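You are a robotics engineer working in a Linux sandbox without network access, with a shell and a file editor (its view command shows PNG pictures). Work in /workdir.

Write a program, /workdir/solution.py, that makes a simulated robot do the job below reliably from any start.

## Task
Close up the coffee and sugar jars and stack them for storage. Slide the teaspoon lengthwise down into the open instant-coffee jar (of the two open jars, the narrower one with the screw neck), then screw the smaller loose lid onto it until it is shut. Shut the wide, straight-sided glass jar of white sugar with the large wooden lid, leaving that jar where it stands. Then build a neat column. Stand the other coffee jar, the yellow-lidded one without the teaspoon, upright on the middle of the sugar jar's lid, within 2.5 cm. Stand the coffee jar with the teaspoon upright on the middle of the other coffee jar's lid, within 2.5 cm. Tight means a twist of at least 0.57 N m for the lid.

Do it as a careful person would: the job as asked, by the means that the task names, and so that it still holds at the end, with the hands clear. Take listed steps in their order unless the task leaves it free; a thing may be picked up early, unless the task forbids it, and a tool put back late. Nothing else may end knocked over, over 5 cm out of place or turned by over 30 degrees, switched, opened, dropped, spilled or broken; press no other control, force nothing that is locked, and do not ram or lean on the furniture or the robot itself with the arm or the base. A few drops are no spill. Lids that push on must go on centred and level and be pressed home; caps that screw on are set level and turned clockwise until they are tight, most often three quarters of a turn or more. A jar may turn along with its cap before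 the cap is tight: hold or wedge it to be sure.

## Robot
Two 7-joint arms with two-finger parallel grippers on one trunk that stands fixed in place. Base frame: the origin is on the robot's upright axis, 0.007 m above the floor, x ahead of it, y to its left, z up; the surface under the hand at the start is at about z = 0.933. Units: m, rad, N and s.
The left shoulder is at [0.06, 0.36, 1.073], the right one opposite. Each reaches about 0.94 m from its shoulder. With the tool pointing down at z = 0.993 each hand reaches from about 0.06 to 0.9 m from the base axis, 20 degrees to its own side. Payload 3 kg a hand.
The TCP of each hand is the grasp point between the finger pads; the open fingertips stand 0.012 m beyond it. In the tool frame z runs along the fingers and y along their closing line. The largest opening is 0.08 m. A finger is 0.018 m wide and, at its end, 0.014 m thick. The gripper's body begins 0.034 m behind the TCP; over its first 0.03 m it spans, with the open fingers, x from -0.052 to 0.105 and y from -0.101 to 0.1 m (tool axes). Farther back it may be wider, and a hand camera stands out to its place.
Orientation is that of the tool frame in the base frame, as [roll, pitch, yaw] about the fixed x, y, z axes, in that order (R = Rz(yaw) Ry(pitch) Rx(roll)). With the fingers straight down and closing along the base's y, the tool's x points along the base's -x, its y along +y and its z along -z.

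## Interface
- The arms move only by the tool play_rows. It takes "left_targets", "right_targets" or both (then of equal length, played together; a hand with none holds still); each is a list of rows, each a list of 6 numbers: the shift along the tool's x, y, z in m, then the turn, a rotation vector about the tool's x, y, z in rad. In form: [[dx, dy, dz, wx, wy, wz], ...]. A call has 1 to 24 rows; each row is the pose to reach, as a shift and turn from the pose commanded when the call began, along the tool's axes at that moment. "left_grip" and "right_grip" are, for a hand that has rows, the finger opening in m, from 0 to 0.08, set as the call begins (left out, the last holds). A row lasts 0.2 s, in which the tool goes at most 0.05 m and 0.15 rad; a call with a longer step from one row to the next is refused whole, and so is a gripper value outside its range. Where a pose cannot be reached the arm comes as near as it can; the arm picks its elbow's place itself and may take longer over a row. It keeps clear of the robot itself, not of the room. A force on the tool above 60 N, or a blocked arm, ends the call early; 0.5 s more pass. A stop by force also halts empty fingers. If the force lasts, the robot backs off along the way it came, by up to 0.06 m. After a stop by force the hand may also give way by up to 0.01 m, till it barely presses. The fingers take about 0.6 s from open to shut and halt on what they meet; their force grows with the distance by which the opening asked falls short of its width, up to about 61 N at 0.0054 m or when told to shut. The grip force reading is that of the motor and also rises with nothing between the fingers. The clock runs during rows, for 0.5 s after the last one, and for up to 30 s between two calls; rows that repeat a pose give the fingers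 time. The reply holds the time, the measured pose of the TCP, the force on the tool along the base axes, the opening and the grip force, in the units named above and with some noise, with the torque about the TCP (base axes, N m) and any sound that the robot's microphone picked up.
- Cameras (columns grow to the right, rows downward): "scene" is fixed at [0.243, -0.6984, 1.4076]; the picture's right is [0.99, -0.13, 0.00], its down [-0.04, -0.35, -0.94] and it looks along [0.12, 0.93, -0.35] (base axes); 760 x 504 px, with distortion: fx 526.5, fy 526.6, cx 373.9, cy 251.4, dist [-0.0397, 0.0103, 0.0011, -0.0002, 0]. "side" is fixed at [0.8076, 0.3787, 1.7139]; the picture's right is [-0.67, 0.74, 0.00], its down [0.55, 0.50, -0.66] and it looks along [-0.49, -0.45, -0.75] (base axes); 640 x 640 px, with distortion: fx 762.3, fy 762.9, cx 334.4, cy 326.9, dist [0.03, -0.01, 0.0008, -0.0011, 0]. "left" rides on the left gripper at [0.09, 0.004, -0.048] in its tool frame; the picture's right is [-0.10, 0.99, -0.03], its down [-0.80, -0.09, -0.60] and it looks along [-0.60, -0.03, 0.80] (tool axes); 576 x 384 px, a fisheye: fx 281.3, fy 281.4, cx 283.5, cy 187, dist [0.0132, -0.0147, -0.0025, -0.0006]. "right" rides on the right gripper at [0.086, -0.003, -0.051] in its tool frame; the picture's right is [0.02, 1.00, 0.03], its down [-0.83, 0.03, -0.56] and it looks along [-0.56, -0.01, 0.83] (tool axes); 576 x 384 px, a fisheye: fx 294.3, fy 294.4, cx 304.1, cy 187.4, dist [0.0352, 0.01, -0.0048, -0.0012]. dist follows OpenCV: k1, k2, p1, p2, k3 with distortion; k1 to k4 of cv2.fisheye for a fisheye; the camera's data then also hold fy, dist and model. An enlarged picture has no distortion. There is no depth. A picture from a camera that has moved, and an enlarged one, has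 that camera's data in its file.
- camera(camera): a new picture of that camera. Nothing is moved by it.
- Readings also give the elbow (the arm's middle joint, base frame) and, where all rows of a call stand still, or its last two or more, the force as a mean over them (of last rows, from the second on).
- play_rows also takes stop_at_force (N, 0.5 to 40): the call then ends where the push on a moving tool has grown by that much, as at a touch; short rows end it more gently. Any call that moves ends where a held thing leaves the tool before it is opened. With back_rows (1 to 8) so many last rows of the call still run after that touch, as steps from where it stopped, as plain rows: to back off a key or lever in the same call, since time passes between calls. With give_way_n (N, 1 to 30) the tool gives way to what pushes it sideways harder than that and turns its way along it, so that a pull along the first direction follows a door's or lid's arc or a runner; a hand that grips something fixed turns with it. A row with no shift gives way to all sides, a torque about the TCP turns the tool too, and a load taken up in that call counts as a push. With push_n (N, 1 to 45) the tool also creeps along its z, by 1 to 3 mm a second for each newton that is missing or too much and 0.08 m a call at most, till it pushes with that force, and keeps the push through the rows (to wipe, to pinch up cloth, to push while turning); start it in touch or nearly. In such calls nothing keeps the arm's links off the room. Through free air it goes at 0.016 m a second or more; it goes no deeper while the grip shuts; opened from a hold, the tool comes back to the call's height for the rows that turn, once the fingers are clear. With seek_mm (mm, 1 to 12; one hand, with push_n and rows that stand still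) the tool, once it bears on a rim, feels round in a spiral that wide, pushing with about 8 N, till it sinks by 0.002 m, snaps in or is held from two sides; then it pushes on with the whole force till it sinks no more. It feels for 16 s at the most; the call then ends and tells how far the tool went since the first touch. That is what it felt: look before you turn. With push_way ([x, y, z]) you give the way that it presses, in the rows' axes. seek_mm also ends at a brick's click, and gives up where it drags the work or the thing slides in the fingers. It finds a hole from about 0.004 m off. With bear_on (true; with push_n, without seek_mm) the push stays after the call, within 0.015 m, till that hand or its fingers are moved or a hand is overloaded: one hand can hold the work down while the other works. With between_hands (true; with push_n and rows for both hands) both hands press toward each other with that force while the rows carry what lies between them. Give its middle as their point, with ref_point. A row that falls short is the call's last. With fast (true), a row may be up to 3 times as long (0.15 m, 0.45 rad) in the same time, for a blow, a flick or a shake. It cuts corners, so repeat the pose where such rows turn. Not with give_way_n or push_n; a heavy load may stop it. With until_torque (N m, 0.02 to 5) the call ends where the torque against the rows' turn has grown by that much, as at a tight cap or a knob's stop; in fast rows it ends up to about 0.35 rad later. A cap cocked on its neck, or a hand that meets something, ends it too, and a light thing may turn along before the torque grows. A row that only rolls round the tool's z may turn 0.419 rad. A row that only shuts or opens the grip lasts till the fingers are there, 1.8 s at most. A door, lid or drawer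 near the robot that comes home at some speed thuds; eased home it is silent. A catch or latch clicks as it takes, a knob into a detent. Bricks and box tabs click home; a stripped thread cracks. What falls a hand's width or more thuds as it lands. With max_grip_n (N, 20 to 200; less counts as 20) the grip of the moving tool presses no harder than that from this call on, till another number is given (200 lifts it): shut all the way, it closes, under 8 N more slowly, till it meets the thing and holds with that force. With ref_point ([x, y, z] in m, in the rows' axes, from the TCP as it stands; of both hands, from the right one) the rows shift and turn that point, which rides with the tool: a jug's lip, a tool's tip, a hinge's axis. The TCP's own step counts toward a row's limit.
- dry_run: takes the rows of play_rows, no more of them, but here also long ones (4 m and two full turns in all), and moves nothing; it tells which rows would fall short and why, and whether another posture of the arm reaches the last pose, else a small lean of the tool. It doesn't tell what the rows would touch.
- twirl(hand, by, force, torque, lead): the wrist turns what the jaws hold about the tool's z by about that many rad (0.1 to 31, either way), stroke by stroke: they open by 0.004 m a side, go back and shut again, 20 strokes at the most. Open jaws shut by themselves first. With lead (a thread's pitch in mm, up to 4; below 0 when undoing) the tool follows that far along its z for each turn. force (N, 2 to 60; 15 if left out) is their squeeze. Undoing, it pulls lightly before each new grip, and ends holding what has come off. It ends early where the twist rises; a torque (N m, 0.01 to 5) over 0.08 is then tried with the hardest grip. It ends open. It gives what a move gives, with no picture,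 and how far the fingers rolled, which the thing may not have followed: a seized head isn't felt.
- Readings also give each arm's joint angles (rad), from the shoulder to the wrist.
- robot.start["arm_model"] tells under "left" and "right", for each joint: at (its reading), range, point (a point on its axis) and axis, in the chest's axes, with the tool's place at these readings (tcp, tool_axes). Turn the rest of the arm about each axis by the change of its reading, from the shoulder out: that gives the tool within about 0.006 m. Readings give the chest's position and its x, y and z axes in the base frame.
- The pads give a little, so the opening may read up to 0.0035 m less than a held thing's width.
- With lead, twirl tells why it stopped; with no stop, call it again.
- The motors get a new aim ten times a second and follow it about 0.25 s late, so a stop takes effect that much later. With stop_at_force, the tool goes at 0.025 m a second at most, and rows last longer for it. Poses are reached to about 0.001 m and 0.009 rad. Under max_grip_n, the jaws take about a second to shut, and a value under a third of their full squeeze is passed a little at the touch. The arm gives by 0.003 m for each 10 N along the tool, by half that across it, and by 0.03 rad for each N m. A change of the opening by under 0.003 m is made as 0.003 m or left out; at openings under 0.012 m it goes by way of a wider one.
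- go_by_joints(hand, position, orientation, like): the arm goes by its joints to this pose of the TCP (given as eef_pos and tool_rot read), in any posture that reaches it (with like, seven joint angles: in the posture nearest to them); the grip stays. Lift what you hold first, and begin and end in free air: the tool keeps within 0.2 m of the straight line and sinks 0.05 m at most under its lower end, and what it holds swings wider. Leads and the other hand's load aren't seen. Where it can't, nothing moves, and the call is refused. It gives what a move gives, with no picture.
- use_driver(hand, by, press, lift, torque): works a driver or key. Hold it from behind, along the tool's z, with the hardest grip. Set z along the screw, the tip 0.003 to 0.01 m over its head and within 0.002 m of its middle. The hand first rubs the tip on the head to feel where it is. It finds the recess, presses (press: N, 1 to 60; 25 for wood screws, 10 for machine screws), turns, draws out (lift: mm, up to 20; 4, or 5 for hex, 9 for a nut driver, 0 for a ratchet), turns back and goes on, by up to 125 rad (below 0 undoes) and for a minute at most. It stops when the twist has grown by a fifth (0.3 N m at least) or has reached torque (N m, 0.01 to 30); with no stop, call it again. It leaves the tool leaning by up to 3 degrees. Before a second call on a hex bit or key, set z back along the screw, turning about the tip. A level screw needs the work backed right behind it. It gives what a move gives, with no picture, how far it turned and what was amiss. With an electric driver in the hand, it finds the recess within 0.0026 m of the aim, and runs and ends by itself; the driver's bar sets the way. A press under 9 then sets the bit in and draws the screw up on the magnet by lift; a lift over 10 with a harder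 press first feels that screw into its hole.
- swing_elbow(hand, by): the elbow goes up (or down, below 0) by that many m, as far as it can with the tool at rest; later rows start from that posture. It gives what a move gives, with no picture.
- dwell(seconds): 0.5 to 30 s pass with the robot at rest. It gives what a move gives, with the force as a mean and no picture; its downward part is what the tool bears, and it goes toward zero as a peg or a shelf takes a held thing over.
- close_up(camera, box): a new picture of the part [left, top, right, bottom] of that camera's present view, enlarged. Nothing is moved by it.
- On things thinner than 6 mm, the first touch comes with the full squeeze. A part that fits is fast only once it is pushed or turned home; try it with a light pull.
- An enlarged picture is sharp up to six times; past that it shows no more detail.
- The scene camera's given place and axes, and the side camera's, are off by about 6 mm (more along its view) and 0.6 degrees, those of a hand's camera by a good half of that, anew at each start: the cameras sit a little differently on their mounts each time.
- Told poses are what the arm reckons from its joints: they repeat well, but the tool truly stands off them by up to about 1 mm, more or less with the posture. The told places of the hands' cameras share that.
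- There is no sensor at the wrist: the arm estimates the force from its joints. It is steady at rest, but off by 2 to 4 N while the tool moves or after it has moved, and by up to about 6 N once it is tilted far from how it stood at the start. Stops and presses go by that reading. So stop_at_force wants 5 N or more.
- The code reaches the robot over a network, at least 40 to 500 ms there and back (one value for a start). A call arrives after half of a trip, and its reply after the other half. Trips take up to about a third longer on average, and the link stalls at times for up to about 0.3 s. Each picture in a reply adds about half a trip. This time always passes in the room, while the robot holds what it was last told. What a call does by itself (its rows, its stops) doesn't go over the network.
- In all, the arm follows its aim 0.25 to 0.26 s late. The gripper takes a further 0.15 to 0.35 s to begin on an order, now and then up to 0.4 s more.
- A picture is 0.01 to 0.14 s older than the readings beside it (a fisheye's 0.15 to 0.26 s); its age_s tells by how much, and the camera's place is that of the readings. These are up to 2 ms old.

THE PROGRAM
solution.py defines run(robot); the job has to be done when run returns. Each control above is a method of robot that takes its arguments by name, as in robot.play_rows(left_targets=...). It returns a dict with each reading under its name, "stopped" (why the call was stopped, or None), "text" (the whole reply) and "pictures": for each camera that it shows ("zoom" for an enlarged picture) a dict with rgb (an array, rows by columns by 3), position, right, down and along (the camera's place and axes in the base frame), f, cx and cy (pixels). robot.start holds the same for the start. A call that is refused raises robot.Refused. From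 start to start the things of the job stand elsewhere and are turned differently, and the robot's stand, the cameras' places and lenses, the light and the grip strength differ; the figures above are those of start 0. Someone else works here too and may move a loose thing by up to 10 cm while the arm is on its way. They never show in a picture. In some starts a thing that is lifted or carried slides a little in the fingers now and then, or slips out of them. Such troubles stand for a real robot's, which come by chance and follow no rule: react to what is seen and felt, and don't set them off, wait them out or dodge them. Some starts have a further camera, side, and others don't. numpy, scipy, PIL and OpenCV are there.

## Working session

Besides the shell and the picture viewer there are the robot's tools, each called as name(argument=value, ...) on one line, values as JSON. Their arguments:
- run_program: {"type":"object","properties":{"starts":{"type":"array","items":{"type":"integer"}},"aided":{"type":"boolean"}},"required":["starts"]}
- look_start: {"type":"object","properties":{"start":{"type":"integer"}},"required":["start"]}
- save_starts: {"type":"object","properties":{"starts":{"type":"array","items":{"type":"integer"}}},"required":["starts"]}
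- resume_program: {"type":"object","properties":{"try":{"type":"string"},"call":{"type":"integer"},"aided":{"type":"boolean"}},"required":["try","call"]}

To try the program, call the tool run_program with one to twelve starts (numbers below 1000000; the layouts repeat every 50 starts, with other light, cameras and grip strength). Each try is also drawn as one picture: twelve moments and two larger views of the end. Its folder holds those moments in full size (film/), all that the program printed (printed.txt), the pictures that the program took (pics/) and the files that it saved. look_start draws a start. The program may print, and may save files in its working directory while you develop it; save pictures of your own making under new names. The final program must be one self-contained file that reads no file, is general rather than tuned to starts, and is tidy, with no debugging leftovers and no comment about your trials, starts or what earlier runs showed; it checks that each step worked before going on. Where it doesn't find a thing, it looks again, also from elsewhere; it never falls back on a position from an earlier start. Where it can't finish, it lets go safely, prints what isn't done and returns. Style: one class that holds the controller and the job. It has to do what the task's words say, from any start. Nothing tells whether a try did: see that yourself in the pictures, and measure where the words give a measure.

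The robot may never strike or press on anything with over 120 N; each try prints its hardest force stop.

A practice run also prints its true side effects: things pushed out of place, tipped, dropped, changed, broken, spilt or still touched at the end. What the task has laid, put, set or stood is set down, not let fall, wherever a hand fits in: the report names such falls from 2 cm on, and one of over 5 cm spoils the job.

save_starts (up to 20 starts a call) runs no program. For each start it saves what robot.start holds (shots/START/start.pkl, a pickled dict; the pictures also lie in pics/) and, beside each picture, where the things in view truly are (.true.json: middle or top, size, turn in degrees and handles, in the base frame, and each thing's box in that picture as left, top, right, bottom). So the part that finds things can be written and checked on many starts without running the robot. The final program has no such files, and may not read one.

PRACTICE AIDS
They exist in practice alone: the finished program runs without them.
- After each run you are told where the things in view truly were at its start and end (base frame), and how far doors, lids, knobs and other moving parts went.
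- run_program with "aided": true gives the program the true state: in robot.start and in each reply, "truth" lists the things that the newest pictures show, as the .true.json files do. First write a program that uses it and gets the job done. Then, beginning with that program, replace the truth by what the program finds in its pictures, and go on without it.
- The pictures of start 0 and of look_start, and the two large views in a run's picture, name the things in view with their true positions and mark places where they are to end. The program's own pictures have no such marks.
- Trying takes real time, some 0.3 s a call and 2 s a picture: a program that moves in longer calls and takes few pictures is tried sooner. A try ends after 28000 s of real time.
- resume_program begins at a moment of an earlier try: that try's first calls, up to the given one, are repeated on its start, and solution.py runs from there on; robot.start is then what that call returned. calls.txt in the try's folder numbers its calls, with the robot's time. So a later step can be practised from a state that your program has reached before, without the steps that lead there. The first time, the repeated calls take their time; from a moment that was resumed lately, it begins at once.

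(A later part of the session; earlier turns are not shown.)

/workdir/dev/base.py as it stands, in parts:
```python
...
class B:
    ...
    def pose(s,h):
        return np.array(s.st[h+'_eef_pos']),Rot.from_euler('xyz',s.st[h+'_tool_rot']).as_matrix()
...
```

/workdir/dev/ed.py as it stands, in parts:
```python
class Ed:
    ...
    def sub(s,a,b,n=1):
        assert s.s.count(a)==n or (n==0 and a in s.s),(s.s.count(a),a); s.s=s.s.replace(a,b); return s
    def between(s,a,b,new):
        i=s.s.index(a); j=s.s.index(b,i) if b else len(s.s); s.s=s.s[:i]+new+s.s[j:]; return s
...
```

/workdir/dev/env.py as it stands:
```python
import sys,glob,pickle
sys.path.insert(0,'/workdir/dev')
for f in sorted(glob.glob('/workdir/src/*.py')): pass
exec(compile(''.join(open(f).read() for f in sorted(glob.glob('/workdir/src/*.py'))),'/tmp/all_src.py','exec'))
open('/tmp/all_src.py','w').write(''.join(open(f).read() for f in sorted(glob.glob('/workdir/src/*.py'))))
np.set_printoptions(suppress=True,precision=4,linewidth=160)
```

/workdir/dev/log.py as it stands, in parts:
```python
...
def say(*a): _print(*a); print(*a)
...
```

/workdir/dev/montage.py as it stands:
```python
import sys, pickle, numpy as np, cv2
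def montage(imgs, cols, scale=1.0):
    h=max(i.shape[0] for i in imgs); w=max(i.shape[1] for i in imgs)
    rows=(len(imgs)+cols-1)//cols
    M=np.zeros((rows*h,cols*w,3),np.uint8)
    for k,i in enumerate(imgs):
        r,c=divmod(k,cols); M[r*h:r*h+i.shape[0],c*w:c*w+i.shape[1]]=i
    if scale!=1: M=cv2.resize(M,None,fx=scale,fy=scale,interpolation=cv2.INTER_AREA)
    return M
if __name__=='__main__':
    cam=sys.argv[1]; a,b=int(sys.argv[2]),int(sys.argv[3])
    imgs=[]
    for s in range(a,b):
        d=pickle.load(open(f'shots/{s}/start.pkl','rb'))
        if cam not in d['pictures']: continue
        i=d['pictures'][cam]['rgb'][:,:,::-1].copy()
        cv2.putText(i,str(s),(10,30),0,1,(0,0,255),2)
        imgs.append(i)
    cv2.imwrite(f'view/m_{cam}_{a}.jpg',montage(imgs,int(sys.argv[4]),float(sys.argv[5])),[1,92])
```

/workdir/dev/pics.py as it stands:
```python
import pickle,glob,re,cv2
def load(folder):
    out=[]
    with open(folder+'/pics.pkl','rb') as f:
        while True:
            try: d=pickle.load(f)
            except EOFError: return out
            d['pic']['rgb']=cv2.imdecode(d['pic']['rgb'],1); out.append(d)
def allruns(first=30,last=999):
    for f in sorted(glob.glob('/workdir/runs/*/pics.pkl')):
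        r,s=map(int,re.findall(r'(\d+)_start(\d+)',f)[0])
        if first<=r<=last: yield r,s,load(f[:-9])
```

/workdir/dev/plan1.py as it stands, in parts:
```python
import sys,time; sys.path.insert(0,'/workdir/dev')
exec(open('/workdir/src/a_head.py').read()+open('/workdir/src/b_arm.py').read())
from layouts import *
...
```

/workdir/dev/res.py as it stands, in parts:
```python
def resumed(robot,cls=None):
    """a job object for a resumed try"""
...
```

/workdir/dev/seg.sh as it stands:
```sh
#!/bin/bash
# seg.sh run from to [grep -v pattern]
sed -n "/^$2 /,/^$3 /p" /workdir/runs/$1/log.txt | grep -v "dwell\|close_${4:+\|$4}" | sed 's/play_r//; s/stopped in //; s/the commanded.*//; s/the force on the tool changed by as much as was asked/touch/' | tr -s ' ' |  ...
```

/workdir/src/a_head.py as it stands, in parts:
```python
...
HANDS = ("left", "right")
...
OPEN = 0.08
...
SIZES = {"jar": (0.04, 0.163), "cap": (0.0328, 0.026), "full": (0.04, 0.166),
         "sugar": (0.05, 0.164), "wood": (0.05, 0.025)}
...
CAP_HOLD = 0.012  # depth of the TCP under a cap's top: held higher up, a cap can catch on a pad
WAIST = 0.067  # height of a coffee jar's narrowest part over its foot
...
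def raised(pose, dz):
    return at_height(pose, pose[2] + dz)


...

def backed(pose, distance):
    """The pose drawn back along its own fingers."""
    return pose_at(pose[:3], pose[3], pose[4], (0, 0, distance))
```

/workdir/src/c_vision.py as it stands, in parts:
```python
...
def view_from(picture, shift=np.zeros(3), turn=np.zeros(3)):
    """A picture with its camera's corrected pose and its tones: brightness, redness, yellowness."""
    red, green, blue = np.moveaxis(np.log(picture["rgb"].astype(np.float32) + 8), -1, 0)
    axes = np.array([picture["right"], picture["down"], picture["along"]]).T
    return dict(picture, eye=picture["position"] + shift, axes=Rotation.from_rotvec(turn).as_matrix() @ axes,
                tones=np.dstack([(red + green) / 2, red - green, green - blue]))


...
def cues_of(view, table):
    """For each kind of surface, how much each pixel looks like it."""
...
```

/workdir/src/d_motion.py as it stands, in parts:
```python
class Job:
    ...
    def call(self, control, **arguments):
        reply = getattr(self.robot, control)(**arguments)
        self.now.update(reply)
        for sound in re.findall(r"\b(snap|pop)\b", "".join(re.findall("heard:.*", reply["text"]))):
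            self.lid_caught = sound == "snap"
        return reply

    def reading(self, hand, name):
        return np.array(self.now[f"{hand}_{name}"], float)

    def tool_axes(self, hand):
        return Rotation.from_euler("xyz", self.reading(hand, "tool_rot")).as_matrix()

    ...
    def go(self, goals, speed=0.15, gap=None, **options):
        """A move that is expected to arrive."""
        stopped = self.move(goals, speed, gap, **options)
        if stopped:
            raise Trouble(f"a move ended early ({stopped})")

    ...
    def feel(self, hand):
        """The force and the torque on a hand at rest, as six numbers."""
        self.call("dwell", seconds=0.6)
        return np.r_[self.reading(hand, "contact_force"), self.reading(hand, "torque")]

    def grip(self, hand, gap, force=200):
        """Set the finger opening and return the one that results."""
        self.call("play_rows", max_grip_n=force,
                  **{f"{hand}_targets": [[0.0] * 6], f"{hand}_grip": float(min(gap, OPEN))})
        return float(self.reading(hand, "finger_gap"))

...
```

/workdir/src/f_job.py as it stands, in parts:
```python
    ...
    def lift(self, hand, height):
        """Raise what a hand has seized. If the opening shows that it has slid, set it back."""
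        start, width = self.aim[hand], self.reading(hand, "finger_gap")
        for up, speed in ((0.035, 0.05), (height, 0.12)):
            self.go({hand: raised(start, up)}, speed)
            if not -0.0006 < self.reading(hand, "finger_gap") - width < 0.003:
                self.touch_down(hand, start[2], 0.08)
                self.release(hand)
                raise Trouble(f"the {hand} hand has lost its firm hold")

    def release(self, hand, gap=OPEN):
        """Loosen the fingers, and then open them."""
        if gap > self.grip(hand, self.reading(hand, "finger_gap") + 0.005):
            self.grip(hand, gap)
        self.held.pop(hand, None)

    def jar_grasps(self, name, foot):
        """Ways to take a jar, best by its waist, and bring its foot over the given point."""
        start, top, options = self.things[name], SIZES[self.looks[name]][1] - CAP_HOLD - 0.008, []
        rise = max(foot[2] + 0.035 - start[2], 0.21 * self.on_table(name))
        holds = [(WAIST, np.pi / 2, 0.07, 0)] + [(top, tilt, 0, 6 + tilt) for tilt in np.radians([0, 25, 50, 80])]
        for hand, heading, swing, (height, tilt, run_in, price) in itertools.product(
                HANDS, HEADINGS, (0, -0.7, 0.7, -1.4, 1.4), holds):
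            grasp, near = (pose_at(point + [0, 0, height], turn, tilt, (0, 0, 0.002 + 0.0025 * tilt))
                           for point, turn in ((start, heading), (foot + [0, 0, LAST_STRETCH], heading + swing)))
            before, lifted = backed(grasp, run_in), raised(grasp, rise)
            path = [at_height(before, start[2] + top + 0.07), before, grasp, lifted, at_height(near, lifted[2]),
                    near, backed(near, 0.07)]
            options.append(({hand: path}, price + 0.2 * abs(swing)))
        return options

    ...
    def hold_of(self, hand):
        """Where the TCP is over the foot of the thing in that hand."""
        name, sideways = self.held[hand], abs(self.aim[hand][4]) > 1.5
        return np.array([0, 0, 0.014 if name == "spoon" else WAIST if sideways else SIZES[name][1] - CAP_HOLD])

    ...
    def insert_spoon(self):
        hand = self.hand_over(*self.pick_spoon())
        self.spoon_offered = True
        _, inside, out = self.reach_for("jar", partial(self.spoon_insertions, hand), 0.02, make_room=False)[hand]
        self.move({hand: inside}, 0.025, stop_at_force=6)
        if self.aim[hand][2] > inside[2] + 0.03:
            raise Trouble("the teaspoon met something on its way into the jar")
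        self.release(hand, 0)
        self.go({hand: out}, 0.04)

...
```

run_program(starts=[78,79,80,81,82,83,84,85,86,87,88,124], aided=true)

```text
start 78: the program ran to its end; ended at 601 s after 315 calls; force stops 0; side effects: none; picture: runs/050_start78/film.png
truly, at the start (base frame, m): teaspoon middle [0.425, 0.111, 0.951], turned -131.0 degrees; coffee jar top [0.274, 0.081, 0.948], turned 64.0 degrees; coffee jar middle [0.274, 0.081, 1.026], turned 64.0 degrees; glass storage jar middle [0.474, -0.118, 1.026], turned -47.0 degrees; coffee jar middle [0.58, 0.027, 1.026], turned -77.0 degrees; lid middle [0.325, -0.156, 0.957], turned -85.0 degrees; lid middle [0.58, 0.027, 1.098], turned -77.0 degrees; spray bottle trigger middle [0.788, -0.443, 1.169], turned to -0.0 degrees (shut 0.0, open 20.0); saucer middle [0.62, -0.277, 0.954], turned -98.0 degrees; lid middle [0.504, 0.212, 0.957], turned -91.0 degrees
truly, at the end (base frame, m): teaspoon middle [0.476, -0.122, 1.357], turned -122.0 degrees; coffee jar top [0.477, -0.118, 1.294], turned -3.0 degrees; coffee jar middle [0.477, -0.118, 1.371], turned -3.0 degrees; glass storage jar middle [0.475, -0.118, 1.026], turned -47.0 degrees; coffee jar middle [0.476, -0.118, 1.205], turned -116.0 degrees; lid middle [0.475, -0.118, 1.111], turned -81.0 degrees; lid middle [0.477, -0.118, 1.277], turned -116.0 degrees; lid middle [0.477, -0.119, 1.443], turned -44.0 degrees; enamel mug middle [0.349, -0.545, 0.984], turned -59.0 degrees
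truly, parts that move: spray bottle trigger turns from 0 (shut) to 20 (open) degrees: -0 at the start, -0 to -0 on the way, -0 at the end
The job is done.
END 315 caught True wood [0, 0, 85] full [1, 0, 94] jar [1, 0, 166] cap [0, -1, 72] spoon [-1, -4, -14] [153, 144]  c0:0 j0:-2 f25:0 j90:0

start 79: the program ran to its end; ended at 773 s after 400 calls; force stops 0; side effects: none; picture: runs/050_start79/film.png
truly, at the start (base frame, m): teaspoon middle [0.297, 0.029, 0.952], turned -8.0 degrees; coffee jar top [0.269, 0.121, 0.948], turned -54.0 degrees; coffee jar middle [0.269, 0.121, 1.026], turned -54.0 degrees; glass storage jar middle [0.498, -0.097, 1.026], turned 128.0 degrees; coffee jar middle [0.553, 0.094, 1.026], turned -45.0 degrees; lid middle [0.331, -0.099, 0.957], turned -82.0 degrees; lid middle [0.553, 0.094, 1.098], turned -45.0 degrees; spray bottle trigger middle [0.778, -0.384, 1.17], turned to -0.0 degrees (shut 0.0, open 20.0); saucer middle [0.644, -0.25, 0.954], turned -58.0 degrees
truly, at the end (base frame, m): teaspoon middle [0.5, -0.091, 1.358], turned 39.0 degrees; coffee jar top [0.5, -0.096, 1.295], turned -119.0 degrees; coffee jar middle [0.5, -0.096, 1.372], turned -119.0 degrees; glass storage jar middle [0.498, -0.097, 1.026], turned 128.0 degrees; coffee jar middle [0.499, -0.098, 1.206], turned -45.0 degrees; lid middle [0.498, -0.097, 1.112], turned -82.0 degrees; lid middle [0.499, -0.098, 1.278], turned -45.0 degrees; enamel mug middle [0.37, -0.481, 0.984], turned -70.0 degrees; lid middle [0.5, -0.096, 1.444], turned -94.0 degrees
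truly, parts that move: spray bottle trigger turns from 0 (shut) to 20 (open) degrees: -0 at the start, -0 to -0 on the way, -0 at the end
Trouble 58 while putting the teaspoon into the coffee jar: the left arm found no way to its pose
  survey 100 7 wo 0.36/0.06 ca 0.73/0.15 fu 0.69/0.05 su 0.48/0.18 ja 0.08/0.03 sp 1.00/0.26 []
  there? 111 spoon False [0.7 1.4 2.9] q 0.24 true err 0.3 0.2 -0.1 yaw -0.2
The job is done.
END 400 caught True wood [0, 0, 86] full [1, -1, 94] jar [1, 2, 166] cap [0, 0, 72] spoon [0, 5, -14] [149, 150]  c0:0 j0:0 f90:0 j90:0

start 80: the program ran to its end; ended at 864 s after 420 calls; force stops 0; side effects: none; picture: runs/050_start80/film.png
truly, at the start (base frame, m): teaspoon middle [0.3, 0.015, 0.944], turned 64.0 degrees; coffee jar top [0.381, 0.168, 0.941], turned -118.0 degrees; coffee jar middle [0.381, 0.168, 1.019], turned -118.0 degrees; glass storage jar middle [0.446, -0.295, 1.019], turned 55.0 degrees; coffee jar middle [0.575, 0.086, 1.019], turned 61.0 degrees; lid middle [0.358, -0.133, 0.95], turned -82.0 degrees; lid middle [0.575, 0.086, 1.091], turned 61.0 degrees; lid middle [0.529, 0.257, 0.95], turned -80.0 degrees
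truly, at the end (base frame, m): teaspoon middle [0.45, -0.3, 1.35], turned -42.0 degrees; coffee jar top [0.448, -0.297, 1.287], turned 49.0 degrees; coffee jar middle [0.448, -0.297, 1.364], turned 49.0 degrees; glass storage jar middle [0.446, -0.295, 1.019], turned 55.0 degrees; coffee jar middle [0.447, -0.295, 1.198], turned -37.0 degrees; lid middle [0.446, -0.295, 1.104], turned -117.0 degrees; lid middle [0.447, -0.295, 1.27], turned -37.0 degrees; lid middle [0.448, -0.297, 1.436], turned 70.0 degrees; enamel mug middle [0.448, -0.534, 0.977], turned -60.0 degrees
truly, parts that move: spray bottle trigger turns from 0 (shut) to 20 (open) degrees: -0 at the start, -0 to -0 on the way, -0 at the end
  slide 54 spoon l [-4. -0.  1.] tilt 66 h 0.33
  there? 79 jar False [-8.3  4.7  0. ] q 0.44 true err 0.4 0.1 -0.3
Trouble 167 while tightening the cap: a move ended early (stopped in row 6 (left hand): the held thing left the tool; the commanded pose is now the measured one)
  drag 224 [ 0.42 -0.08]
  moved 323 full [-3. 12.  0.] yaw -20 tilt 0 hands [0.97, 0.08]
The job is done.
END 420 caught True wood [0, 0, 85] full [1, 0, 94] jar [1, -2, 166] cap [0, 0, 72] spoon [2, -3, -14] [172, 189]  c0:0 j-0:-653 j0:-3 f90:0 f90:0 j90:-4

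start 81: the program ran to its end; ended at 690 s after 370 calls; force stops 0; side effects: none; picture: runs/050_start81/film.png
truly, at the start (base frame, m): teaspoon middle [0.395, 0.031, 0.951], turned -118.0 degrees; coffee jar top [0.421, 0.164, 0.948], turned -173.0 degrees; coffee jar middle [0.421, 0.164, 1.026], turned -173.0 degrees; glass storage jar middle [0.53, -0.138, 1.026], turned 120.0 degrees; coffee jar middle [0.564, 0.007, 1.026], turned -108.0 degrees; lid middle [0.296, -0.168, 0.957], turned -93.0 degrees; lid middle [0.564, 0.007, 1.098], turned -108.0 degrees; saucer middle [0.506, -0.31, 0.954], turned -126.0 degrees
truly, at the end (base frame, m): teaspoon middle [0.533, -0.135, 1.357], turned 41.0 degrees; coffee jar top [0.53, -0.137, 1.294], turned -168.0 degrees; coffee jar middle [0.53, -0.137, 1.371], turned -168.0 degrees; glass storage jar middle [0.53, -0.138, 1.026], turned 120.0 degrees; coffee jar middle [0.529, -0.139, 1.205], turned -108.0 degrees; lid middle [0.53, -0.138, 1.111], turned -93.0 degrees; lid middle [0.529, -0.139, 1.277], turned -108.0 degrees; lid middle [0.53, -0.137, 1.443], turned -140.0 degrees; spray bottle trigger middle [0.697, -0.51, 1.169], turned to -0.0 degrees (shut 0.0, open 20.0); enamel mug middle [0.35, -0.496, 0.984], turned -110.0 degrees
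truly, parts that move: spray bottle trigger turns from 0 (shut) to 20 (open) degrees: -0 at the start, -0 to -0 on the way, -0 at the end
  shift 98 jar [0.36 0.4 ]
   354 heard: pop
The job is done.
END 370 caught True wood [0, 0, 85] full [-1, -1, 94] jar [1, 2, 166] cap [0, 0, 72] spoon [3, 2, -14] [206, 202]  j90:0 c0:0 j0:0 f90:0 j90:0

start 82: the program ran to its end; ended at 644 s after 333 calls; force stops 0; side effects: none; picture: runs/050_start82/film.png
truly, at the start (base frame, m): teaspoon middle [0.356, 0.023, 0.937], turned 106.0 degrees; coffee jar top [0.486, 0.11, 0.934], turned -104.0 degrees; coffee jar middle [0.486, 0.11, 1.012], turned -104.0 degrees; glass storage jar middle [0.578, -0.137, 1.012], turned 54.0 degrees; coffee jar middle [0.591, -0.007, 1.012], turned 21.0 degrees; lid middle [0.355, -0.147, 0.943], turned -85.0 degrees; lid middle [0.591, -0.007, 1.084], turned 21.0 degrees; lid middle [0.555, 0.241, 0.943], turned -81.0 degrees
truly, at the end (base frame, m): teaspoon middle [0.583, -0.138, 1.343], turned -47.0 degrees; coffee jar top [0.579, -0.137, 1.28], turned -140.0 degrees; coffee jar middle [0.579, -0.137, 1.358], turned -140.0 degrees; glass storage jar middle [0.578, -0.137, 1.012], turned 54.0 degrees; coffee jar middle [0.578, -0.137, 1.191], turned 21.0 degrees; lid middle [0.578, -0.137, 1.097], turned -87.0 degrees; lid middle [0.578, -0.137, 1.263], turned 21.0 degrees; lid middle [0.579, -0.137, 1.43], turned -50.0 degrees; enamel mug middle [0.461, -0.464, 0.97], turned -127.0 degrees
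truly, parts that move: spray bottle trigger turns from 0 (shut) to 20 (open) degrees: -0 at the start, -0 to -0 on the way, -0 at the end
  slide 76 spoon l [-3.  0. -1.] tilt 97 h 0.27
   317 heard: pop
The job is done.
END 333 caught True wood [0, 0, 85] full [0, 0, 94] jar [1, 0, 167] cap [0, 0, 72] spoon [4, -1, -15] [180, 181]  c0:0 j0:0 f90:0 j90:0

start 83: the program ran to its end; ended at 957 s after 420 calls; force stops 0; side effects: none; picture: runs/050_start83/film.png
truly, at the start (base frame, m): teaspoon middle [0.286, 0.071, 0.938], turned 179.0 degrees; coffee jar top [0.449, 0.231, 0.935], turned -25.0 degrees; coffee jar middle [0.449, 0.231, 1.012], turned -25.0 degrees; glass storage jar middle [0.534, -0.138, 1.013], turned -133.0 degrees; coffee jar middle [0.564, 0.073, 1.012], turned -7.0 degrees; lid middle [0.329, -0.127, 0.944], turned -94.0 degrees; lid middle [0.564, 0.073, 1.084], turned -7.0 degrees
truly, at the end (base frame, m): teaspoon middle [0.538, -0.142, 1.344], turned -73.0 degrees; coffee jar top [0.537, -0.139, 1.281], turned -165.0 degrees; coffee jar middle [0.537, -0.139, 1.358], turned -165.0 degrees; glass storage jar middle [0.534, -0.138, 1.013], turned -133.0 degrees; coffee jar middle [0.536, -0.139, 1.192], turned -9.0 degrees; lid middle [0.534, -0.138, 1.098], turned -94.0 degrees; lid middle [0.536, -0.139, 1.264], turned -9.0 degrees; lid middle [0.537, -0.139, 1.43], turned 69.0 degrees; enamel mug middle [0.38, -0.495, 0.971], turned -120.0 degrees; spray bottle trigger middle [0.727, -0.48, 1.156], turned to -0.0 degrees (shut 0.0, open 20.0)
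truly, parts that move: spray bottle trigger turns from 0 (shut) to 20 (open) degrees: -0 at the start, -0 to -0 on the way, -0 at the end
  moved 84 spoon [ -8. -13.  -1.] yaw 190 tilt 84 hands [0.14, 0.83]
  shift 97 jar [0.38 0.4 ]
Trouble 327 while standing the jar with the teaspoon on top: the left hand has lost its firm hold
Trouble 366 while standing the jar with the teaspoon on top: the left hand has lost its firm hold
   403 heard: pop
The job is done.
END 420 caught True wood [0, 0, 85] full [2, -1, 94] jar [1, 0, 166] cap [0, 0, 72] spoon [1, -3, -14] [173, 160]  j90:0 c0:0 j0:0 f90:0 j90:70 j90:76 j90:0

start 84: the program ran to its end; ended at 614 s after 314 calls; force stops 0; side effects: none; picture: runs/050_start84/film.png
truly, at the start (base frame, m): teaspoon middle [0.302, 0.194, 0.944], turned -72.0 degrees; coffee jar top [0.406, 0.061, 0.941], turned -57.0 degrees; coffee jar middle [0.406, 0.061, 1.018], turned -57.0 degrees; glass storage jar middle [0.549, -0.183, 1.019], turned -2.0 degrees; coffee jar middle [0.565, 0.05, 1.018], turned 84.0 degrees; lid middle [0.368, -0.158, 0.95], turned -80.0 degrees; lid middle [0.565, 0.05, 1.09], turned 84.0 degrees; lid middle [0.557, 0.228, 0.95], turned -86.0 degrees
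truly, at the end (base frame, m): teaspoon middle [0.545, -0.185, 1.35], turned -167.0 degrees; coffee jar top [0.549, -0.183, 1.287], turned -78.0 degrees; coffee jar middle [0.549, -0.183, 1.365], turned -78.0 degrees; glass storage jar middle [0.549, -0.183, 1.019], turned -2.0 degrees; coffee jar middle [0.549, -0.183, 1.198], turned 84.0 degrees; lid middle [0.549, -0.183, 1.104], turned -79.0 degrees; lid middle [0.549, -0.183, 1.27], turned 84.0 degrees; lid middle [0.549, -0.183, 1.437], turned -91.0 degrees; enamel mug middle [0.438, -0.568, 0.977], turned -91.0 degrees
truly, parts that move: spray bottle trigger turns from 0 (shut) to 20 (open) degrees: -0 at the start, -0 to -0 on the way, -0 at the end
The job is done.
END 314 caught True wood [0, 0, 85] full [0, 0, 94] jar [0, 0, 167] cap [0, 0, 72] spoon [-4, -2, -15] [138, 114]  c0:0 j0:0 f90:-3 j90:0

start 85: the program ran to its end; ended at 644 s after 352 calls; force stops 0; side effects: none; picture: runs/050_start85/film.png
truly, at the start (base frame, m): teaspoon middle [0.367, -0.05, 0.939], turned 47.0 degrees; coffee jar top [0.302, 0.104, 0.936], turned 145.0 degrees; coffee jar middle [0.302, 0.104, 1.013], turned 145.0 degrees; glass storage jar middle [0.337, -0.387, 1.014], turned 78.0 degrees; coffee jar middle [0.541, -0.157, 1.013], turned 34.0 degrees; lid middle [0.306, -0.224, 0.944], turned -91.0 degrees; lid middle [0.541, -0.157, 1.085], turned 34.0 degrees; spray bottle trigger middle [0.707, -0.571, 1.157], turned to -0.0 degrees (shut 0.0, open 20.0); lid middle [0.542, 0.132, 0.945], turned -90.0 degrees
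truly, at the end (base frame, m): teaspoon middle [0.367, -0.05, 0.939], turned 47.0 degrees; coffee jar top [0.302, 0.104, 0.936], turned 145.0 degrees; coffee jar middle [0.302, 0.104, 1.013], turned 145.0 degrees; glass storage jar middle [0.337, -0.387, 1.014], turned 78.0 degrees; coffee jar middle [0.541, -0.157, 1.013], turned 34.0 degrees; lid middle [0.306, -0.224, 0.944], turned -91.0 degrees; lid middle [0.541, -0.157, 1.085], turned 34.0 degrees; enamel mug middle [0.281, -0.576, 0.972], turned -51.0 degrees
truly, parts that move: spray bottle trigger turns from 0 (shut) to 20 (open) degrees: -0 at the start, -0 to -0 on the way, -0 at the end
  survey 20 6 wo 0.31/0.08 ca 0.71/0.19 fu 0.60/0.09 su 0.09/0.08 ja 0.14/0.06 sp 0.96/0.18 ['sugar']
  survey 44 6 wo 0.29/0.06 ca 0.68/0.15 fu 0.73/0.12 su 0.08/0.08 ja 0.07/0.03 sp 0.98/0.41 ['sugar']
  survey 66 6 wo 0.37/0.06 ca 0.71/0.18 fu 0.70/0.07 su 0.10/0.06 ja 0.20/0.04 sp 1.00/0.16 ['sugar']
Trouble 66 while finding the things: not in sight: sugar jar
  survey 90 6 wo 0.33/0.07 ca 0.79/0.19 fu 0.64/0.09 su 0.08/0.08 ja 0.16/0.04 sp 1.00/0.21 ['sugar']
  survey 114 6 wo 0.29/0.06 ca 0.68/0.15 fu 0.73/0.12 su 0.08/0.07 ja 0.07/0.03 sp 1.00/0.47 ['sugar']
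Trouble 139 while finding the things: not in sight: sugar jar
Trouble 210 while finding the things: not in sight: sugar jar
Trouble 278 while finding the things: not in sight: sugar jar
Trouble 347 while finding the things: not in sight: sugar jar
Not done: finding the things; putting the teaspoon into the coffee jar; setting the cap on that jar; screwing the cap down; tightening the cap; shutting the sugar jar; standing the full coffee jar on the sugar jar; standing the jar with the teaspoon on top
END 352 caught False wood [-31, 163, -70] full [235, 67, 69] jar [-239, 261, 0] cap [240, 28, -68] spoon [65, -154, -74] 0

start 86: the program ran to its end; ended at 808 s after 347 calls; force stops 0; side effects: none; picture: runs/050_start86/film.png
truly, at the start (base frame, m): teaspoon middle [0.224, 0.199, 0.948], turned 113.0 degrees; coffee jar top [0.272, 0.021, 0.944], turned -84.0 degrees; coffee jar middle [0.272, 0.021, 1.022], turned -84.0 degrees; glass storage jar middle [0.364, -0.264, 1.022], turned 16.0 degrees; coffee jar middle [0.503, -0.036, 1.022], turned -126.0 degrees; lid middle [0.275, -0.106, 0.953], turned -95.0 degrees; lid middle [0.503, -0.036, 1.094], turned -126.0 degrees; spray bottle trigger middle [0.702, -0.433, 1.166], turned to -0.0 degrees (shut 0.0, open 20.0)
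truly, at the end (base frame, m): teaspoon middle [0.36, -0.264, 1.353], turned 178.0 degrees; coffee jar top [0.364, -0.263, 1.29], turned -155.0 degrees; coffee jar middle [0.364, -0.263, 1.368], turned -155.0 degrees; glass storage jar middle [0.364, -0.264, 1.022], turned 16.0 degrees; coffee jar middle [0.365, -0.263, 1.201], turned 154.0 degrees; lid middle [0.364, -0.264, 1.107], turned -97.0 degrees; lid middle [0.365, -0.263, 1.273], turned 154.0 degrees; lid middle [0.364, -0.263, 1.44], turned -67.0 degrees; enamel mug middle [0.361, -0.491, 0.98], turned -112.0 degrees
truly, parts that move: spray bottle trigger turns from 0 (shut) to 20 (open) degrees: -0 at the start, -0 to -0 on the way, -0 at the end
  drag 188 [0.28 0.02]
The job is done.
END 347 caught True wood [0, 0, 85] full [1, 1, 94] jar [-1, 0, 167] cap [0, 0, 72] spoon [-4, -1, -15] [143, 136]  c0:0 j0:0 f90:0 j90:0

start 87: the program ran to its end; ended at 769 s after 382 calls; force stops 0; side effects: none; picture: runs/050_start87/film.png
truly, at the start (base frame, m): teaspoon middle [0.233, 0.105, 0.954], turned -159.0 degrees; coffee jar middle [0.359, 0.147, 1.028], turned -95.0 degrees; glass storage jar middle [0.456, -0.115, 1.029], turned -106.0 degrees; coffee jar middle [0.5, 0.105, 1.028], turned -6.0 degrees; lid middle [0.273, -0.18, 0.959], turned -83.0 degrees; lid middle [0.5, 0.105, 1.1], turned -6.0 degrees; lid middle [0.469, 0.21, 0.96], turned -88.0 degrees
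truly, at the end (base frame, m): teaspoon middle [0.453, -0.119, 1.36], turned -158.0 degrees; coffee jar top [0.456, -0.116, 1.296], turned 78.0 degrees; coffee jar middle [0.456, -0.116, 1.374], turned 78.0 degrees; glass storage jar middle [0.456, -0.115, 1.029], turned -106.0 degrees; coffee jar middle [0.455, -0.116, 1.208], turned -46.0 degrees; lid middle [0.456, -0.115, 1.113], turned -82.0 degrees; lid middle [0.455, -0.116, 1.28], turned -46.0 degrees; lid middle [0.456, -0.116, 1.446], turned -53.0 degrees; spray bottle trigger middle [0.708, -0.476, 1.172], turned to -0.0 degrees (shut 0.0, open 20.0); enamel mug middle [0.3, -0.495, 0.987], turned -101.0 degrees
truly, parts that move: spray bottle trigger turns from 0 (shut) to 20 (open) degrees: -0 at the start, -0 to -0 on the way, -0 at the end
Trouble 55 while putting the teaspoon into the coffee jar: a move ended early (stopped in row 6 (right hand): the held thing left the tool; the commanded pose is now the measured one)
Trouble 323 while standing the jar with the teaspoon on top: the left hand has lost its firm hold
   361 heard: pop
The job is done.
END 382 caught True wood [0, 0, 84] full [-1, -1, 95] jar [1, 0, 166] cap [0, 0, 72] spoon [-3, -3, -14] [177, 189]  c0:0 j0:0 f90:0 j90:42 j90:0

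start 88: the program ran to its end; ended at 605 s after 326 calls; force stops 0; side effects: none; picture: runs/050_start88/film.png
truly, at the start (base frame, m): teaspoon middle [0.342, 0.046, 0.953], turned 132.0 degrees; coffee jar top [0.358, 0.274, 0.95], turned -75.0 degrees; coffee jar middle [0.358, 0.274, 1.028], turned -75.0 degrees; glass storage jar middle [0.543, -0.168, 1.028], turned 96.0 degrees; coffee jar middle [0.564, -0.013, 1.028], turned -112.0 degrees; lid middle [0.337, -0.187, 0.959], turned -88.0 degrees; lid middle [0.564, -0.013, 1.1], turned -112.0 degrees; lid middle [0.543, 0.192, 0.959], turned -92.0 degrees
truly, at the end (base frame, m): teaspoon middle [0.546, -0.167, 1.359], turned 53.0 degrees; coffee jar top [0.543, -0.169, 1.296], turned -124.0 degrees; coffee jar middle [0.543, -0.169, 1.374], turned -124.0 degrees; glass storage jar middle [0.543, -0.168, 1.028], turned 96.0 degrees; coffee jar middle [0.543, -0.168, 1.207], turned -112.0 degrees; lid middle [0.543, -0.168, 1.113], turned -88.0 degrees; lid middle [0.543, -0.168, 1.279], turned -112.0 degrees; lid middle [0.543, -0.169, 1.446], turned -64.0 degrees; enamel mug middle [0.422, -0.56, 0.986], turned -134.0 degrees
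truly, parts that move: spray bottle trigger turns from 0 (shut) to 20 (open) degrees: -0 at the start, -0 to -0 on the way, -0 at the end
The job is done.
END 326 caught True wood [0, 0, 85] full [0, 0, 94] jar [0, -1, 167] cap [0, 0, 72] spoon [3, 2, -15] [215, 211]  c0:0 j0:0 f90:0 j90:0

start 124: the program ran to its end; ended at 736 s after 388 calls; force stops 0; side effects: none; picture: runs/050_start124/film.png
truly, at the start (base frame, m): teaspoon middle [0.482, 0.115, 0.938], turned -56.0 degrees; coffee jar top [0.613, 0.112, 0.935], turned 86.0 degrees; coffee jar middle [0.613, 0.112, 1.013], turned 86.0 degrees; glass storage jar middle [0.651, -0.114, 1.013], turned -168.0 degrees; coffee jar middle [0.791, -0.03, 1.013], turned -100.0 degrees; lid middle [0.502, -0.164, 0.944], turned -90.0 degrees; lid middle [0.791, -0.03, 1.085], turned -100.0 degrees
truly, at the end (base frame, m): teaspoon middle [0.651, -0.116, 1.344], turned -87.0 degrees; coffee jar top [0.651, -0.113, 1.281], turned -56.0 degrees; coffee jar middle [0.651, -0.113, 1.359], turned -56.0 degrees; glass storage jar middle [0.651, -0.114, 1.013], turned -168.0 degrees; coffee jar middle [0.651, -0.114, 1.192], turned -100.0 degrees; lid middle [0.651, -0.114, 1.098], turned -90.0 degrees; lid middle [0.651, -0.114, 1.264], turned -100.0 degrees; enamel mug middle [0.486, -0.596, 0.971], turned -107.0 degrees
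truly, parts that move: spray bottle trigger turns from 0 (shut) to 20 (open) degrees: -0 at the start, -0 to -0 on the way, -0 at the end
  slide 54 spoon r [-4. -0.  1.] tilt 3 h 0.32
Trouble 332 while standing the jar with the teaspoon on top: the left hand has lost its firm hold
   372 heard: pop
The job is done.
END 388 caught True wood [0, 0, 85] full [0, 0, 94] jar [0, 1, 167] cap [0, 0, 72] spoon [0, -3, -15] [128, 158]  c0:0 j0:0 f50:0 j90:68 j90:0
```

```bash
cd /workdir; X="plan\|fit\|~ spoon\|~ cap\|Trouble"; dev/seg.sh 050_start83 321 329 "$X"; echo ..; dev/seg.sh 050_start87 318 323 "$X"; echo ..; dev/seg.sh 050_start124 327 331 "$X";  echo ..; dev/seg.sh 050_start80 311 335 "$X"
```

```text
321 710s l [0.4349 0.405 0.9977] h300 t90 F[ 1.6 -0.7 0.9] Tz -0.03 g 0.08 
322 712s l [0.4348 0.4052 0.9977] h300 t90 F[ 0.9 -0.8 1.3] Tz -0.01 g 0.073 
 ~ jar [0.438 0.4 1.012] yaw -160 tilt 0 z [0.931 1.094] in l [14. -0. 6.]
323 714s l [0.4351 0.4056 1.0326] h300 t90 F[ 1.8 -1. -3.7] Tz -0.08 g 0.072 
 ~ jar [0.438 0.4 1.048] yaw -162 tilt 0 z [0.966 1.13 ] in l [15. 0. 6.]
324 718s l [0.4352 0.4054 1.0092] h300 t90 F[ 1.4 -1.5 -0.6] Tz 0.1 g 0.072 
 ~ jar [0.438 0.4 1.025] yaw -162 tilt 0 z [0.943 1.106] in l [16. 0. 6.]
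325 721s l [0.4357 0.4059 0.9969] h300 t90 F[ 1.8 -1.4 -0.3] Tz 0.04 g 0.072 STOP row 11 (left hand): touch; 
 ~ jar [0.439 0.4 1.012] yaw -162 tilt 0 z [0.931 1.094] in l [15. 0. 7.]
326 723s l [0.4349 0.4051 0.997 ] h300 t90 F[ 2.3 -0.2 2.7] Tz 0.02 g 0.077 
 ~ jar [0.438 0.4 1.012] yaw -162 tilt 0 z [0.931 1.094] in l [15. -0. 6.]
327 724s l [0.4349 0.4051 0.997 ] h300 t90 F[ 2.2 -0.3 2.8] Tz 0.03 g 0.08 
329 730s l [0.3946 0.4746 0.9962] h300 t90 F[ 0.6 -1. 1.1] Tz 0.18 g 0.08 
..
318 630s l [0.2802 0.3616 1.0938] h240 t90 F[ 2.1 0.6 -5.5] Tz -0.15 g 0.0729 
 ~ jar [0.277 0.356 1.109] yaw 158 tilt 1 z [1.027 1.191] in l [15. -0. 6.]
319 634s l [0.2805 0.3617 1.0637] h240 t90 F[ 2.7 -0.6 -5.6] Tz -0.28 g 0.0729 
 ~ jar [0.277 0.356 1.079] yaw 158 tilt 1 z [0.997 1.161] in l [15. 0. 7.]
320 639s l [0.2799 0.3621 1.0318] h240 t90 F[ 2.2 0.2 -5.3] Tz -0.09 g 0.0729 
 ~ jar [0.277 0.357 1.047] yaw 158 tilt 1 z [0.965 1.129] in l [15. -0. 6.]
321 643s l [0.2803 0.362 1.0129] h240 t90 F[ 2.2 0.8 -6.9] Tz -0.14 g 0.0729 STOP row 15 (left hand): touch; 
 ~ jar [0.277 0.357 1.029] yaw 158 tilt 1 z [0.947 1.111] in l [16. 0. 6.]
322 644s l [0.2804 0.362 1.0129] h240 t90 F[ 2.3 0.7 -3.2] Tz -0.13 g 0.078 
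 ~ jar [0.277 0.357 1.028] yaw 158 tilt 0 z [0.947 1.11 ] in l [15. 0. 6.]
323 645s l [0.2803 0.362 1.0129] h240 t90 F[ 2.3 0.7 -3.2] Tz -0.13 g 0.078 
..
327 612s l [0.557 0.266 1.0787] h300 t90 F[ 0. 0.2 -5. ] Tz -0.07 g 0.0712 
 ~ jar [0.562 0.257 1.096] yaw -15 tilt 1 z [1.013 1.179] in l [17. 0. 10.]
328 616s l [0.5569 0.2659 1.0486] h300 t90 F[-2.2 1.6 -6.2] Tz -0.16 g 0.0712 
 ~ jar [0.562 0.257 1.066] yaw -15 tilt 1 z [0.983 1.148] in l [17. 0. 10.]
329 621s l [0.5569 0.2653 1.0167] h300 t90 F[-0.9 0.8 -7.2] Tz -0.16 g 0.0712 
 ~ jar [0.562 0.257 1.034] yaw -15 tilt 1 z [0.951 1.117] in l [17. -0. 10.]
330 625s l [0.5569 0.2656 0.9966] h300 t90 F[-0.4 0.3 -4.7] Tz -0.12 g 0.0712 STOP row 16 (left hand): touch; 
 ~ jar [0.562 0.257 1.014] yaw -15 tilt 1 z [0.931 1.096] in l [17. -0. 10.]
331 626s l [0.5571 0.2657 0.9968] h300 t90 F[ 1.5 -1.8 -0.6] Tz -0.15 g 0.0762 
..
311 616s r [0.4989 0.0854 1.0779] h-0 t90 F[ 5.4 -3.4 -1.3] Tz 0.38 g 0.0799 
312 620s r [0.4996 0.0855 1.0032] h-0 t90 F[ 4.8 -3.4 0.5] Tz 0.46 g 0.0799 
313 624s r [0.5688 0.0857 1.0031] h-0 t90 F[ 3.1 -3.6 -1.9] Tz 0.49 g 0.0799 
314 626s r [0.5689 0.0856 1.0031] h-0 t90 F[ 3.3 -3.8 -1.7] Tz 0.53 g 0.0742 
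315 628s r [0.5696 0.0853 1.038 ] h-0 t90 F[ 5.8 -4. -5.7] Tz 0.3 g 0.0742 
 ~ full [0.575 0.085 1.053] yaw 61 tilt 0 z [0.972 1.135] in r [15. 0. 5.]
316 630s r [0.5692 0.0856 1.2178] h-0 t90 F[ 3.9 -2.8 -5.9] Tz 0.27 g 0.0742 
 ~ full [0.575 0.086 1.233] yaw 61 tilt 0 z [1.152 1.315] in r [15. -0. 6.]
317 635s r [ 0.4458 -0.2891 1.2184] h-80 t90 F[ 1.2 -2.2 -1.9] Tz -0.24 g 0.0733 
 ~ full [ 0.446 -0.293 1.235] yaw -17 tilt 0 z [1.154 1.317] in r [17. 0. 4.]
318 636s r [ 0.4452 -0.2889 1.2084] h-80 t90 F[ 0.7 -1.5 -2.1] Tz -0.15 g 0.0733 
 ~ full [ 0.446 -0.293 1.226] yaw -17 tilt 0 z [1.144 1.307] in r [18. -0. 4.]
319 639s r [ 0.4458 -0.2893 1.1891] h-80 t90 F[ 0.5 -1.3 -2.6] Tz -0.05 g 0.0733 
 ~ full [ 0.447 -0.294 1.206] yaw -17 tilt 0 z [1.125 1.288] in r [17. -0. 5.]
320 642s r [ 0.4454 -0.2893 1.1812] h-80 t90 F[-1. -1.3 -1.5] Tz 0.05 g 0.0733 STOP row 8 (right hand): touch; 
 ~ full [ 0.446 -0.294 1.198] yaw -17 tilt 0 z [1.117 1.28 ] in r [17. 0. 5.]
321 643s r [ 0.4453 -0.2893 1.1813] h-80 t90 F[-1.9 -1.1 3.5] Tz 0.04 g 0.0785 
 ~ full [ 0.444 -0.294 1.198] yaw -17 tilt 0 z [1.117 1.28 ] in r [17. 2. 4.]
322 644s r [ 0.4452 -0.2893 1.1811] h-80 t90 F[-2.7 -1.7 3. ] Tz 0.03 g 0.0785 
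323 647s r [ 0.4335 -0.2202 1.1813] h-80 t90 F[ 0.4 -0.4 2.1] Tz -0.1 g 0.0785 
 moved 323 full [-3. 12. 0.] yaw -20 tilt 0 hands [0.97, 0.08]
 ~ full [ 0.441 -0.282 1.198] yaw -37 tilt 0 z [1.117 1.28 ] in r [17. 3. 62.]
324 648s r [ 0.4329 -0.2201 1.2364] h-80 t90 F[ 1.9 -1.8 1.7] Tz -0.34 g 0.0785 
325 651s r [ 0.2555 -0.1851 1.2367] h-80 t90 F[ 0.6 -1.9 2.7] Tz -0.14 g 0.0785 
326 654s go_by_ r [ 0.4288 -0.2547 1.4013] h-60 t23 F[-0.7 1.3 0.8] Tz -0.09 g 0.0785 
329 659s r [ 0.3309 -0.4733 1.4013] h300 t23 F[0.6 0.8 3.3] Tz 0.04 g 0.0785 
330 663s go_by_ r [ 0.404 -0.4187 1.4053] h210 t-1 F[-1. 1.2 1. ] Tz -0.05 g 0.0785 
331 666s go_by_ r [ 0.467 -0.3374 1.4174] h120 t10 F[-1. 1.4 -1. ] Tz 0.17 g 0.0785 
 located full 0.2 -0.4 -1.1
334 670s r [ 0.3312 -0.4734 1.4175] h120 t10 F[-0.3 3. 1.4] Tz 0.06 g 0.0785 
335 672s go_by_ r [ 0.4667 -0.3364 1.4176] h120 t10 F[-1. 2.4 0.8] Tz 0.1 g 0.0785 
```

```bash
cd /workdir; cat > dev/v_sug.py <<'E'
exec(open('/workdir/dev/env.py').read())
from pics import load
from montage import montage
D=[d for d in load('runs/'+sys.argv[1]) if d['tag']=='survey'][:6]; s=D[-1]['tr']['sugar']; T=s[5]
V=[view_from(d['pic']) for d in D]; C=[cues_of(v,T) for v in V]
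ims=[]
for i in (4,5):
    ims+= [V[i]['rgb'][:,:,::-1].copy(), np.dstack([C[i]['table']*120,C[i]['grains']*255,C[i]['grains']*255]).astype(np.uint8)]
cv2.imwrite('view/a.jpg',montage(ims,2),[1,92])
E
python3 dev/v_sug.py 050_start85; sed -n '/^def likeness/,/^def /p;/^def vote/,/^def /p;/^def view_from/,/^def /p' src/c_vision.py
```

```text
def view_from(picture, shift=np.zeros(3), turn=np.zeros(3)):
    """A picture with its camera's corrected pose and its tones: brightness, redness, yellowness."""
    red, green, blue = np.moveaxis(np.log(picture["rgb"].astype(np.float32) + 8), -1, 0)
    axes = np.array([picture["right"], picture["down"], picture["along"]]).T
    return dict(picture, eye=picture["position"] + shift, axes=Rotation.from_rotvec(turn).as_matrix() @ axes,
                tones=np.dstack([(red + green) / 2, red - green, green - blue]))


def project(view, points):
def vote(views, maps, height):
    """The mean of the views' maps by their coverage, marked down where few of them show a place."""
    weights = np.array([coverage(view, height) for view in views])
    return (weights * maps).sum(0) / (weights.sum(0) + 1)


def hidden(eye, height, posts):
def likeness(view, cues, look, foot):
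    """A map of how well a round thing with that look, standing at that height, fits a view."""
    def share(cue, height, inner, outer):
        return np.abs(patch_mean(plan_view(view, cues[cue], foot + height), ring(inner, outer)))

    if look == "cap":
        return share("yellow", 0.015, 0, 0.028) * share("table", 0.015, 0.045, 0.06)
    if look == "full":
        return (share("yellow", 0.155, 0, 0.03) ** 2 * (1 - share("yellow", 0.155, 0.045, 0.06)) ** 2
                * (1 - share("table", 0.03, 0, 0.04)) ** 2)
    if look == "wood":
        return (share("wood", 0.02, 0, 0.045) * share("smooth", 0.02, 0, 0.04) ** 2 * share("table", 0.02, 0.06, 0.075)
                * roundness(view, foot + 0.015, 0.046, 0.056))
    if look == "sugar":
        return share("grains", 0.113, 0, 0.04) * roundness(view, foot + 0.113, 0.041, 0.055) ** 0.5
    return (share("lines", 0.16, 0.025, 0.033) * roundness(view, foot + 0.16, 0.025, 0.034) ** 0.5
            * (1 - share("table", 0.03, 0, 0.035)))


def spoon_likeness(bare, smooth, along, across):
```

View /workdir/view/a.jpg

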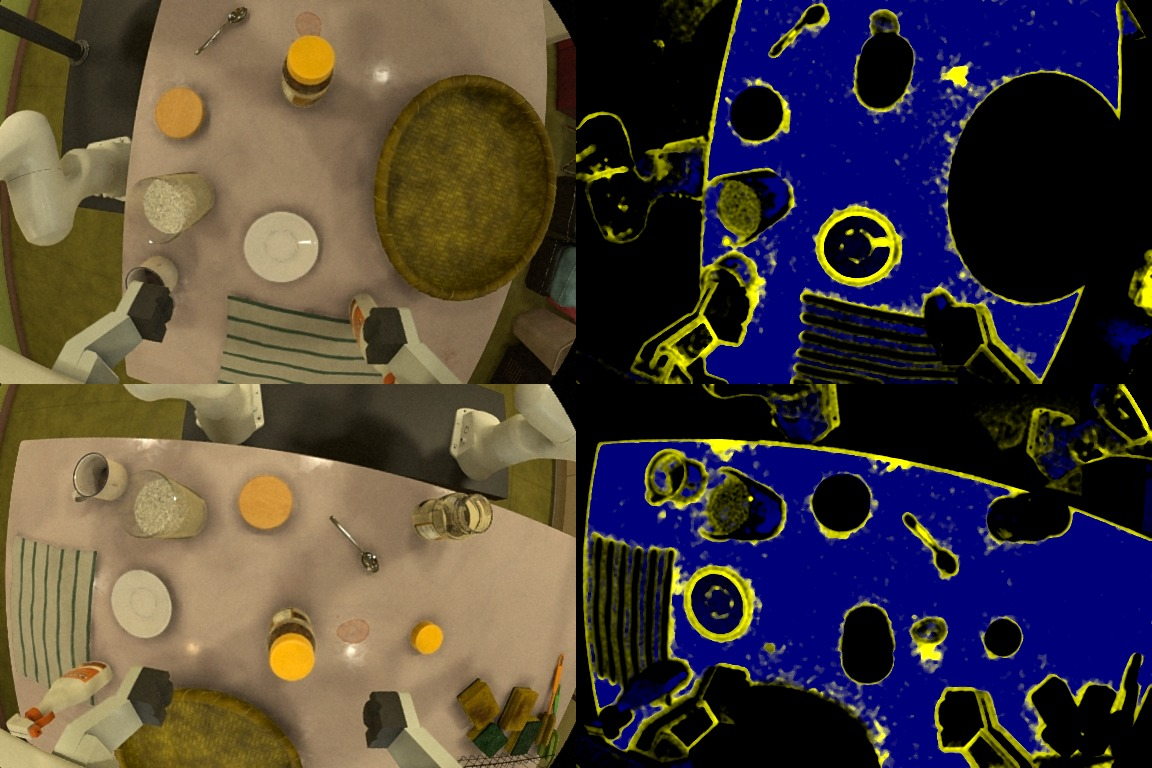

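```bash
cd /workdir; python3 - <<'E'
import sys; sys.path.insert(0,'dev')
from ed import Ed
with Ed('src/f_job.py') as e:
    e.between('    def release(','    def jar_grasps(','''    def release(self, hand, gap=OPEN):
        """Loosen the fingers and then, unless gap is None, open them. A very small last step would be left out."""
        loose = self.reading(hand, "finger_gap") + 0.005
        if loose < OPEN - 0.005:
            self.grip(hand, loose)
        if gap:
            self.grip(hand, gap)
        self.held.pop(hand, None)

''')
    e.sub('self.release(hand, 0)','self.release(hand, None)')
    e.sub('''        for up, speed in ((0.035, 0.05), (height, 0.12)):
            self.go({hand: raised(start, up)}, speed)
            if not -0.0006 < self''','''        settling = 0.0015 if sideways(start) else 0.0006
        for up, speed in ((0.035, 0.05), (height, 0.12)):
            self.go({hand: raised(start, up)}, speed)
            if not -settling < self''')
    e.sub('''        name, sideways = self.held[hand], abs(self.aim[hand][4]) > 1.5
        return np.array([0, 0, 0.014 if name == "spoon" else WAIST if sideways else SIZES[name][1] - CAP_HOLD])''','''        name, by_waist = self.held[hand], sideways(self.aim[hand])
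        return np.array([0, 0, 0.014 if name == "spoon" else WAIST if by_waist else SIZES[name][1] - CAP_HOLD])''')
with Ed('src/a_head.py') as e:
    e.sub('''def backed(''','''def sideways(pose):
    return abs(pose[4]) > 1.5


def backed(''')
E
cat > dev/r13.py <<'E'
def run(robot):
    j=resumed(robot); h=[h for h in HANDS if abs(j.aim[h][4])>1][0]; p=j.aim[h].copy(); out=[]
    j.call('camera',camera='scene'); j.grip(h,OPEN)
    k='jar' if j.tr['jar'][5]>j.tr['full'][5] else 'full'
    for d in np.arange(0,0.0101,0.001):
        j.go({h:backed(p,-d)},0.03); F=j.feel(h)[:3]@j.tool_axes(h); j.call('camera',camera='scene')
        out.append((round(d*1000),round(float((j.tr[k][:3]-j.reading(h,'eef_pos'))@j.tool_axes(h)[:,2]*1000),1),round(float(F[2]),1),float(j.tr[k][4])))
    say(out)
E
dev/mk.sh dev/seeing.py dev/res.py dev/r13.py; cat dev/t_find.py
```

```text
exec(open('/workdir/dev/env.py').read())
from surv import surveys
import os
class R: Refused=ValueError
r=R(); r.start=pickle.load(open('shots/0/start.pkl','rb'))
def sets():
    seen=set()
    for x in surveys():
        key=x[0].split('/')[-1]
        if key not in seen: seen.add(key); yield x
if __name__=='__main__':
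  only=sys.argv[1:]
  for i,(lab,P,tr,T) in enumerate(sets()):
    if only and lab.split('/')[-1] not in only and only!=['ab'[i%2]]: continue
    j=Job(r); out=[]; j.seen=lambda *a:None
    def voted(name,m):
        d=np.linalg.norm(MAP-tr[name[:-2]][:2],axis=-1); a,b=m[d<0.015].max(),m[d>0.06].max()
        out.append(f'{name[:2]} {a*100:3.0f}/{b*100:<3.0f}'+('!' if b>0.6*a or a<1.5*LIKE_ENOUGH[name[:-2]] else ' '))
    j.voted=voted
    miss=j.find_things(P,None)
    err=max(np.linalg.norm(j.things[k][:2]-tr[k][:2]) for k in j.things)
    print('%6s'%lab,*out,miss or '','xy %.0f T %.1f sd %.1f'%(err*1e3,(j.table-T)*1e3,j.doubt[12,12]**.5*1e3))
```

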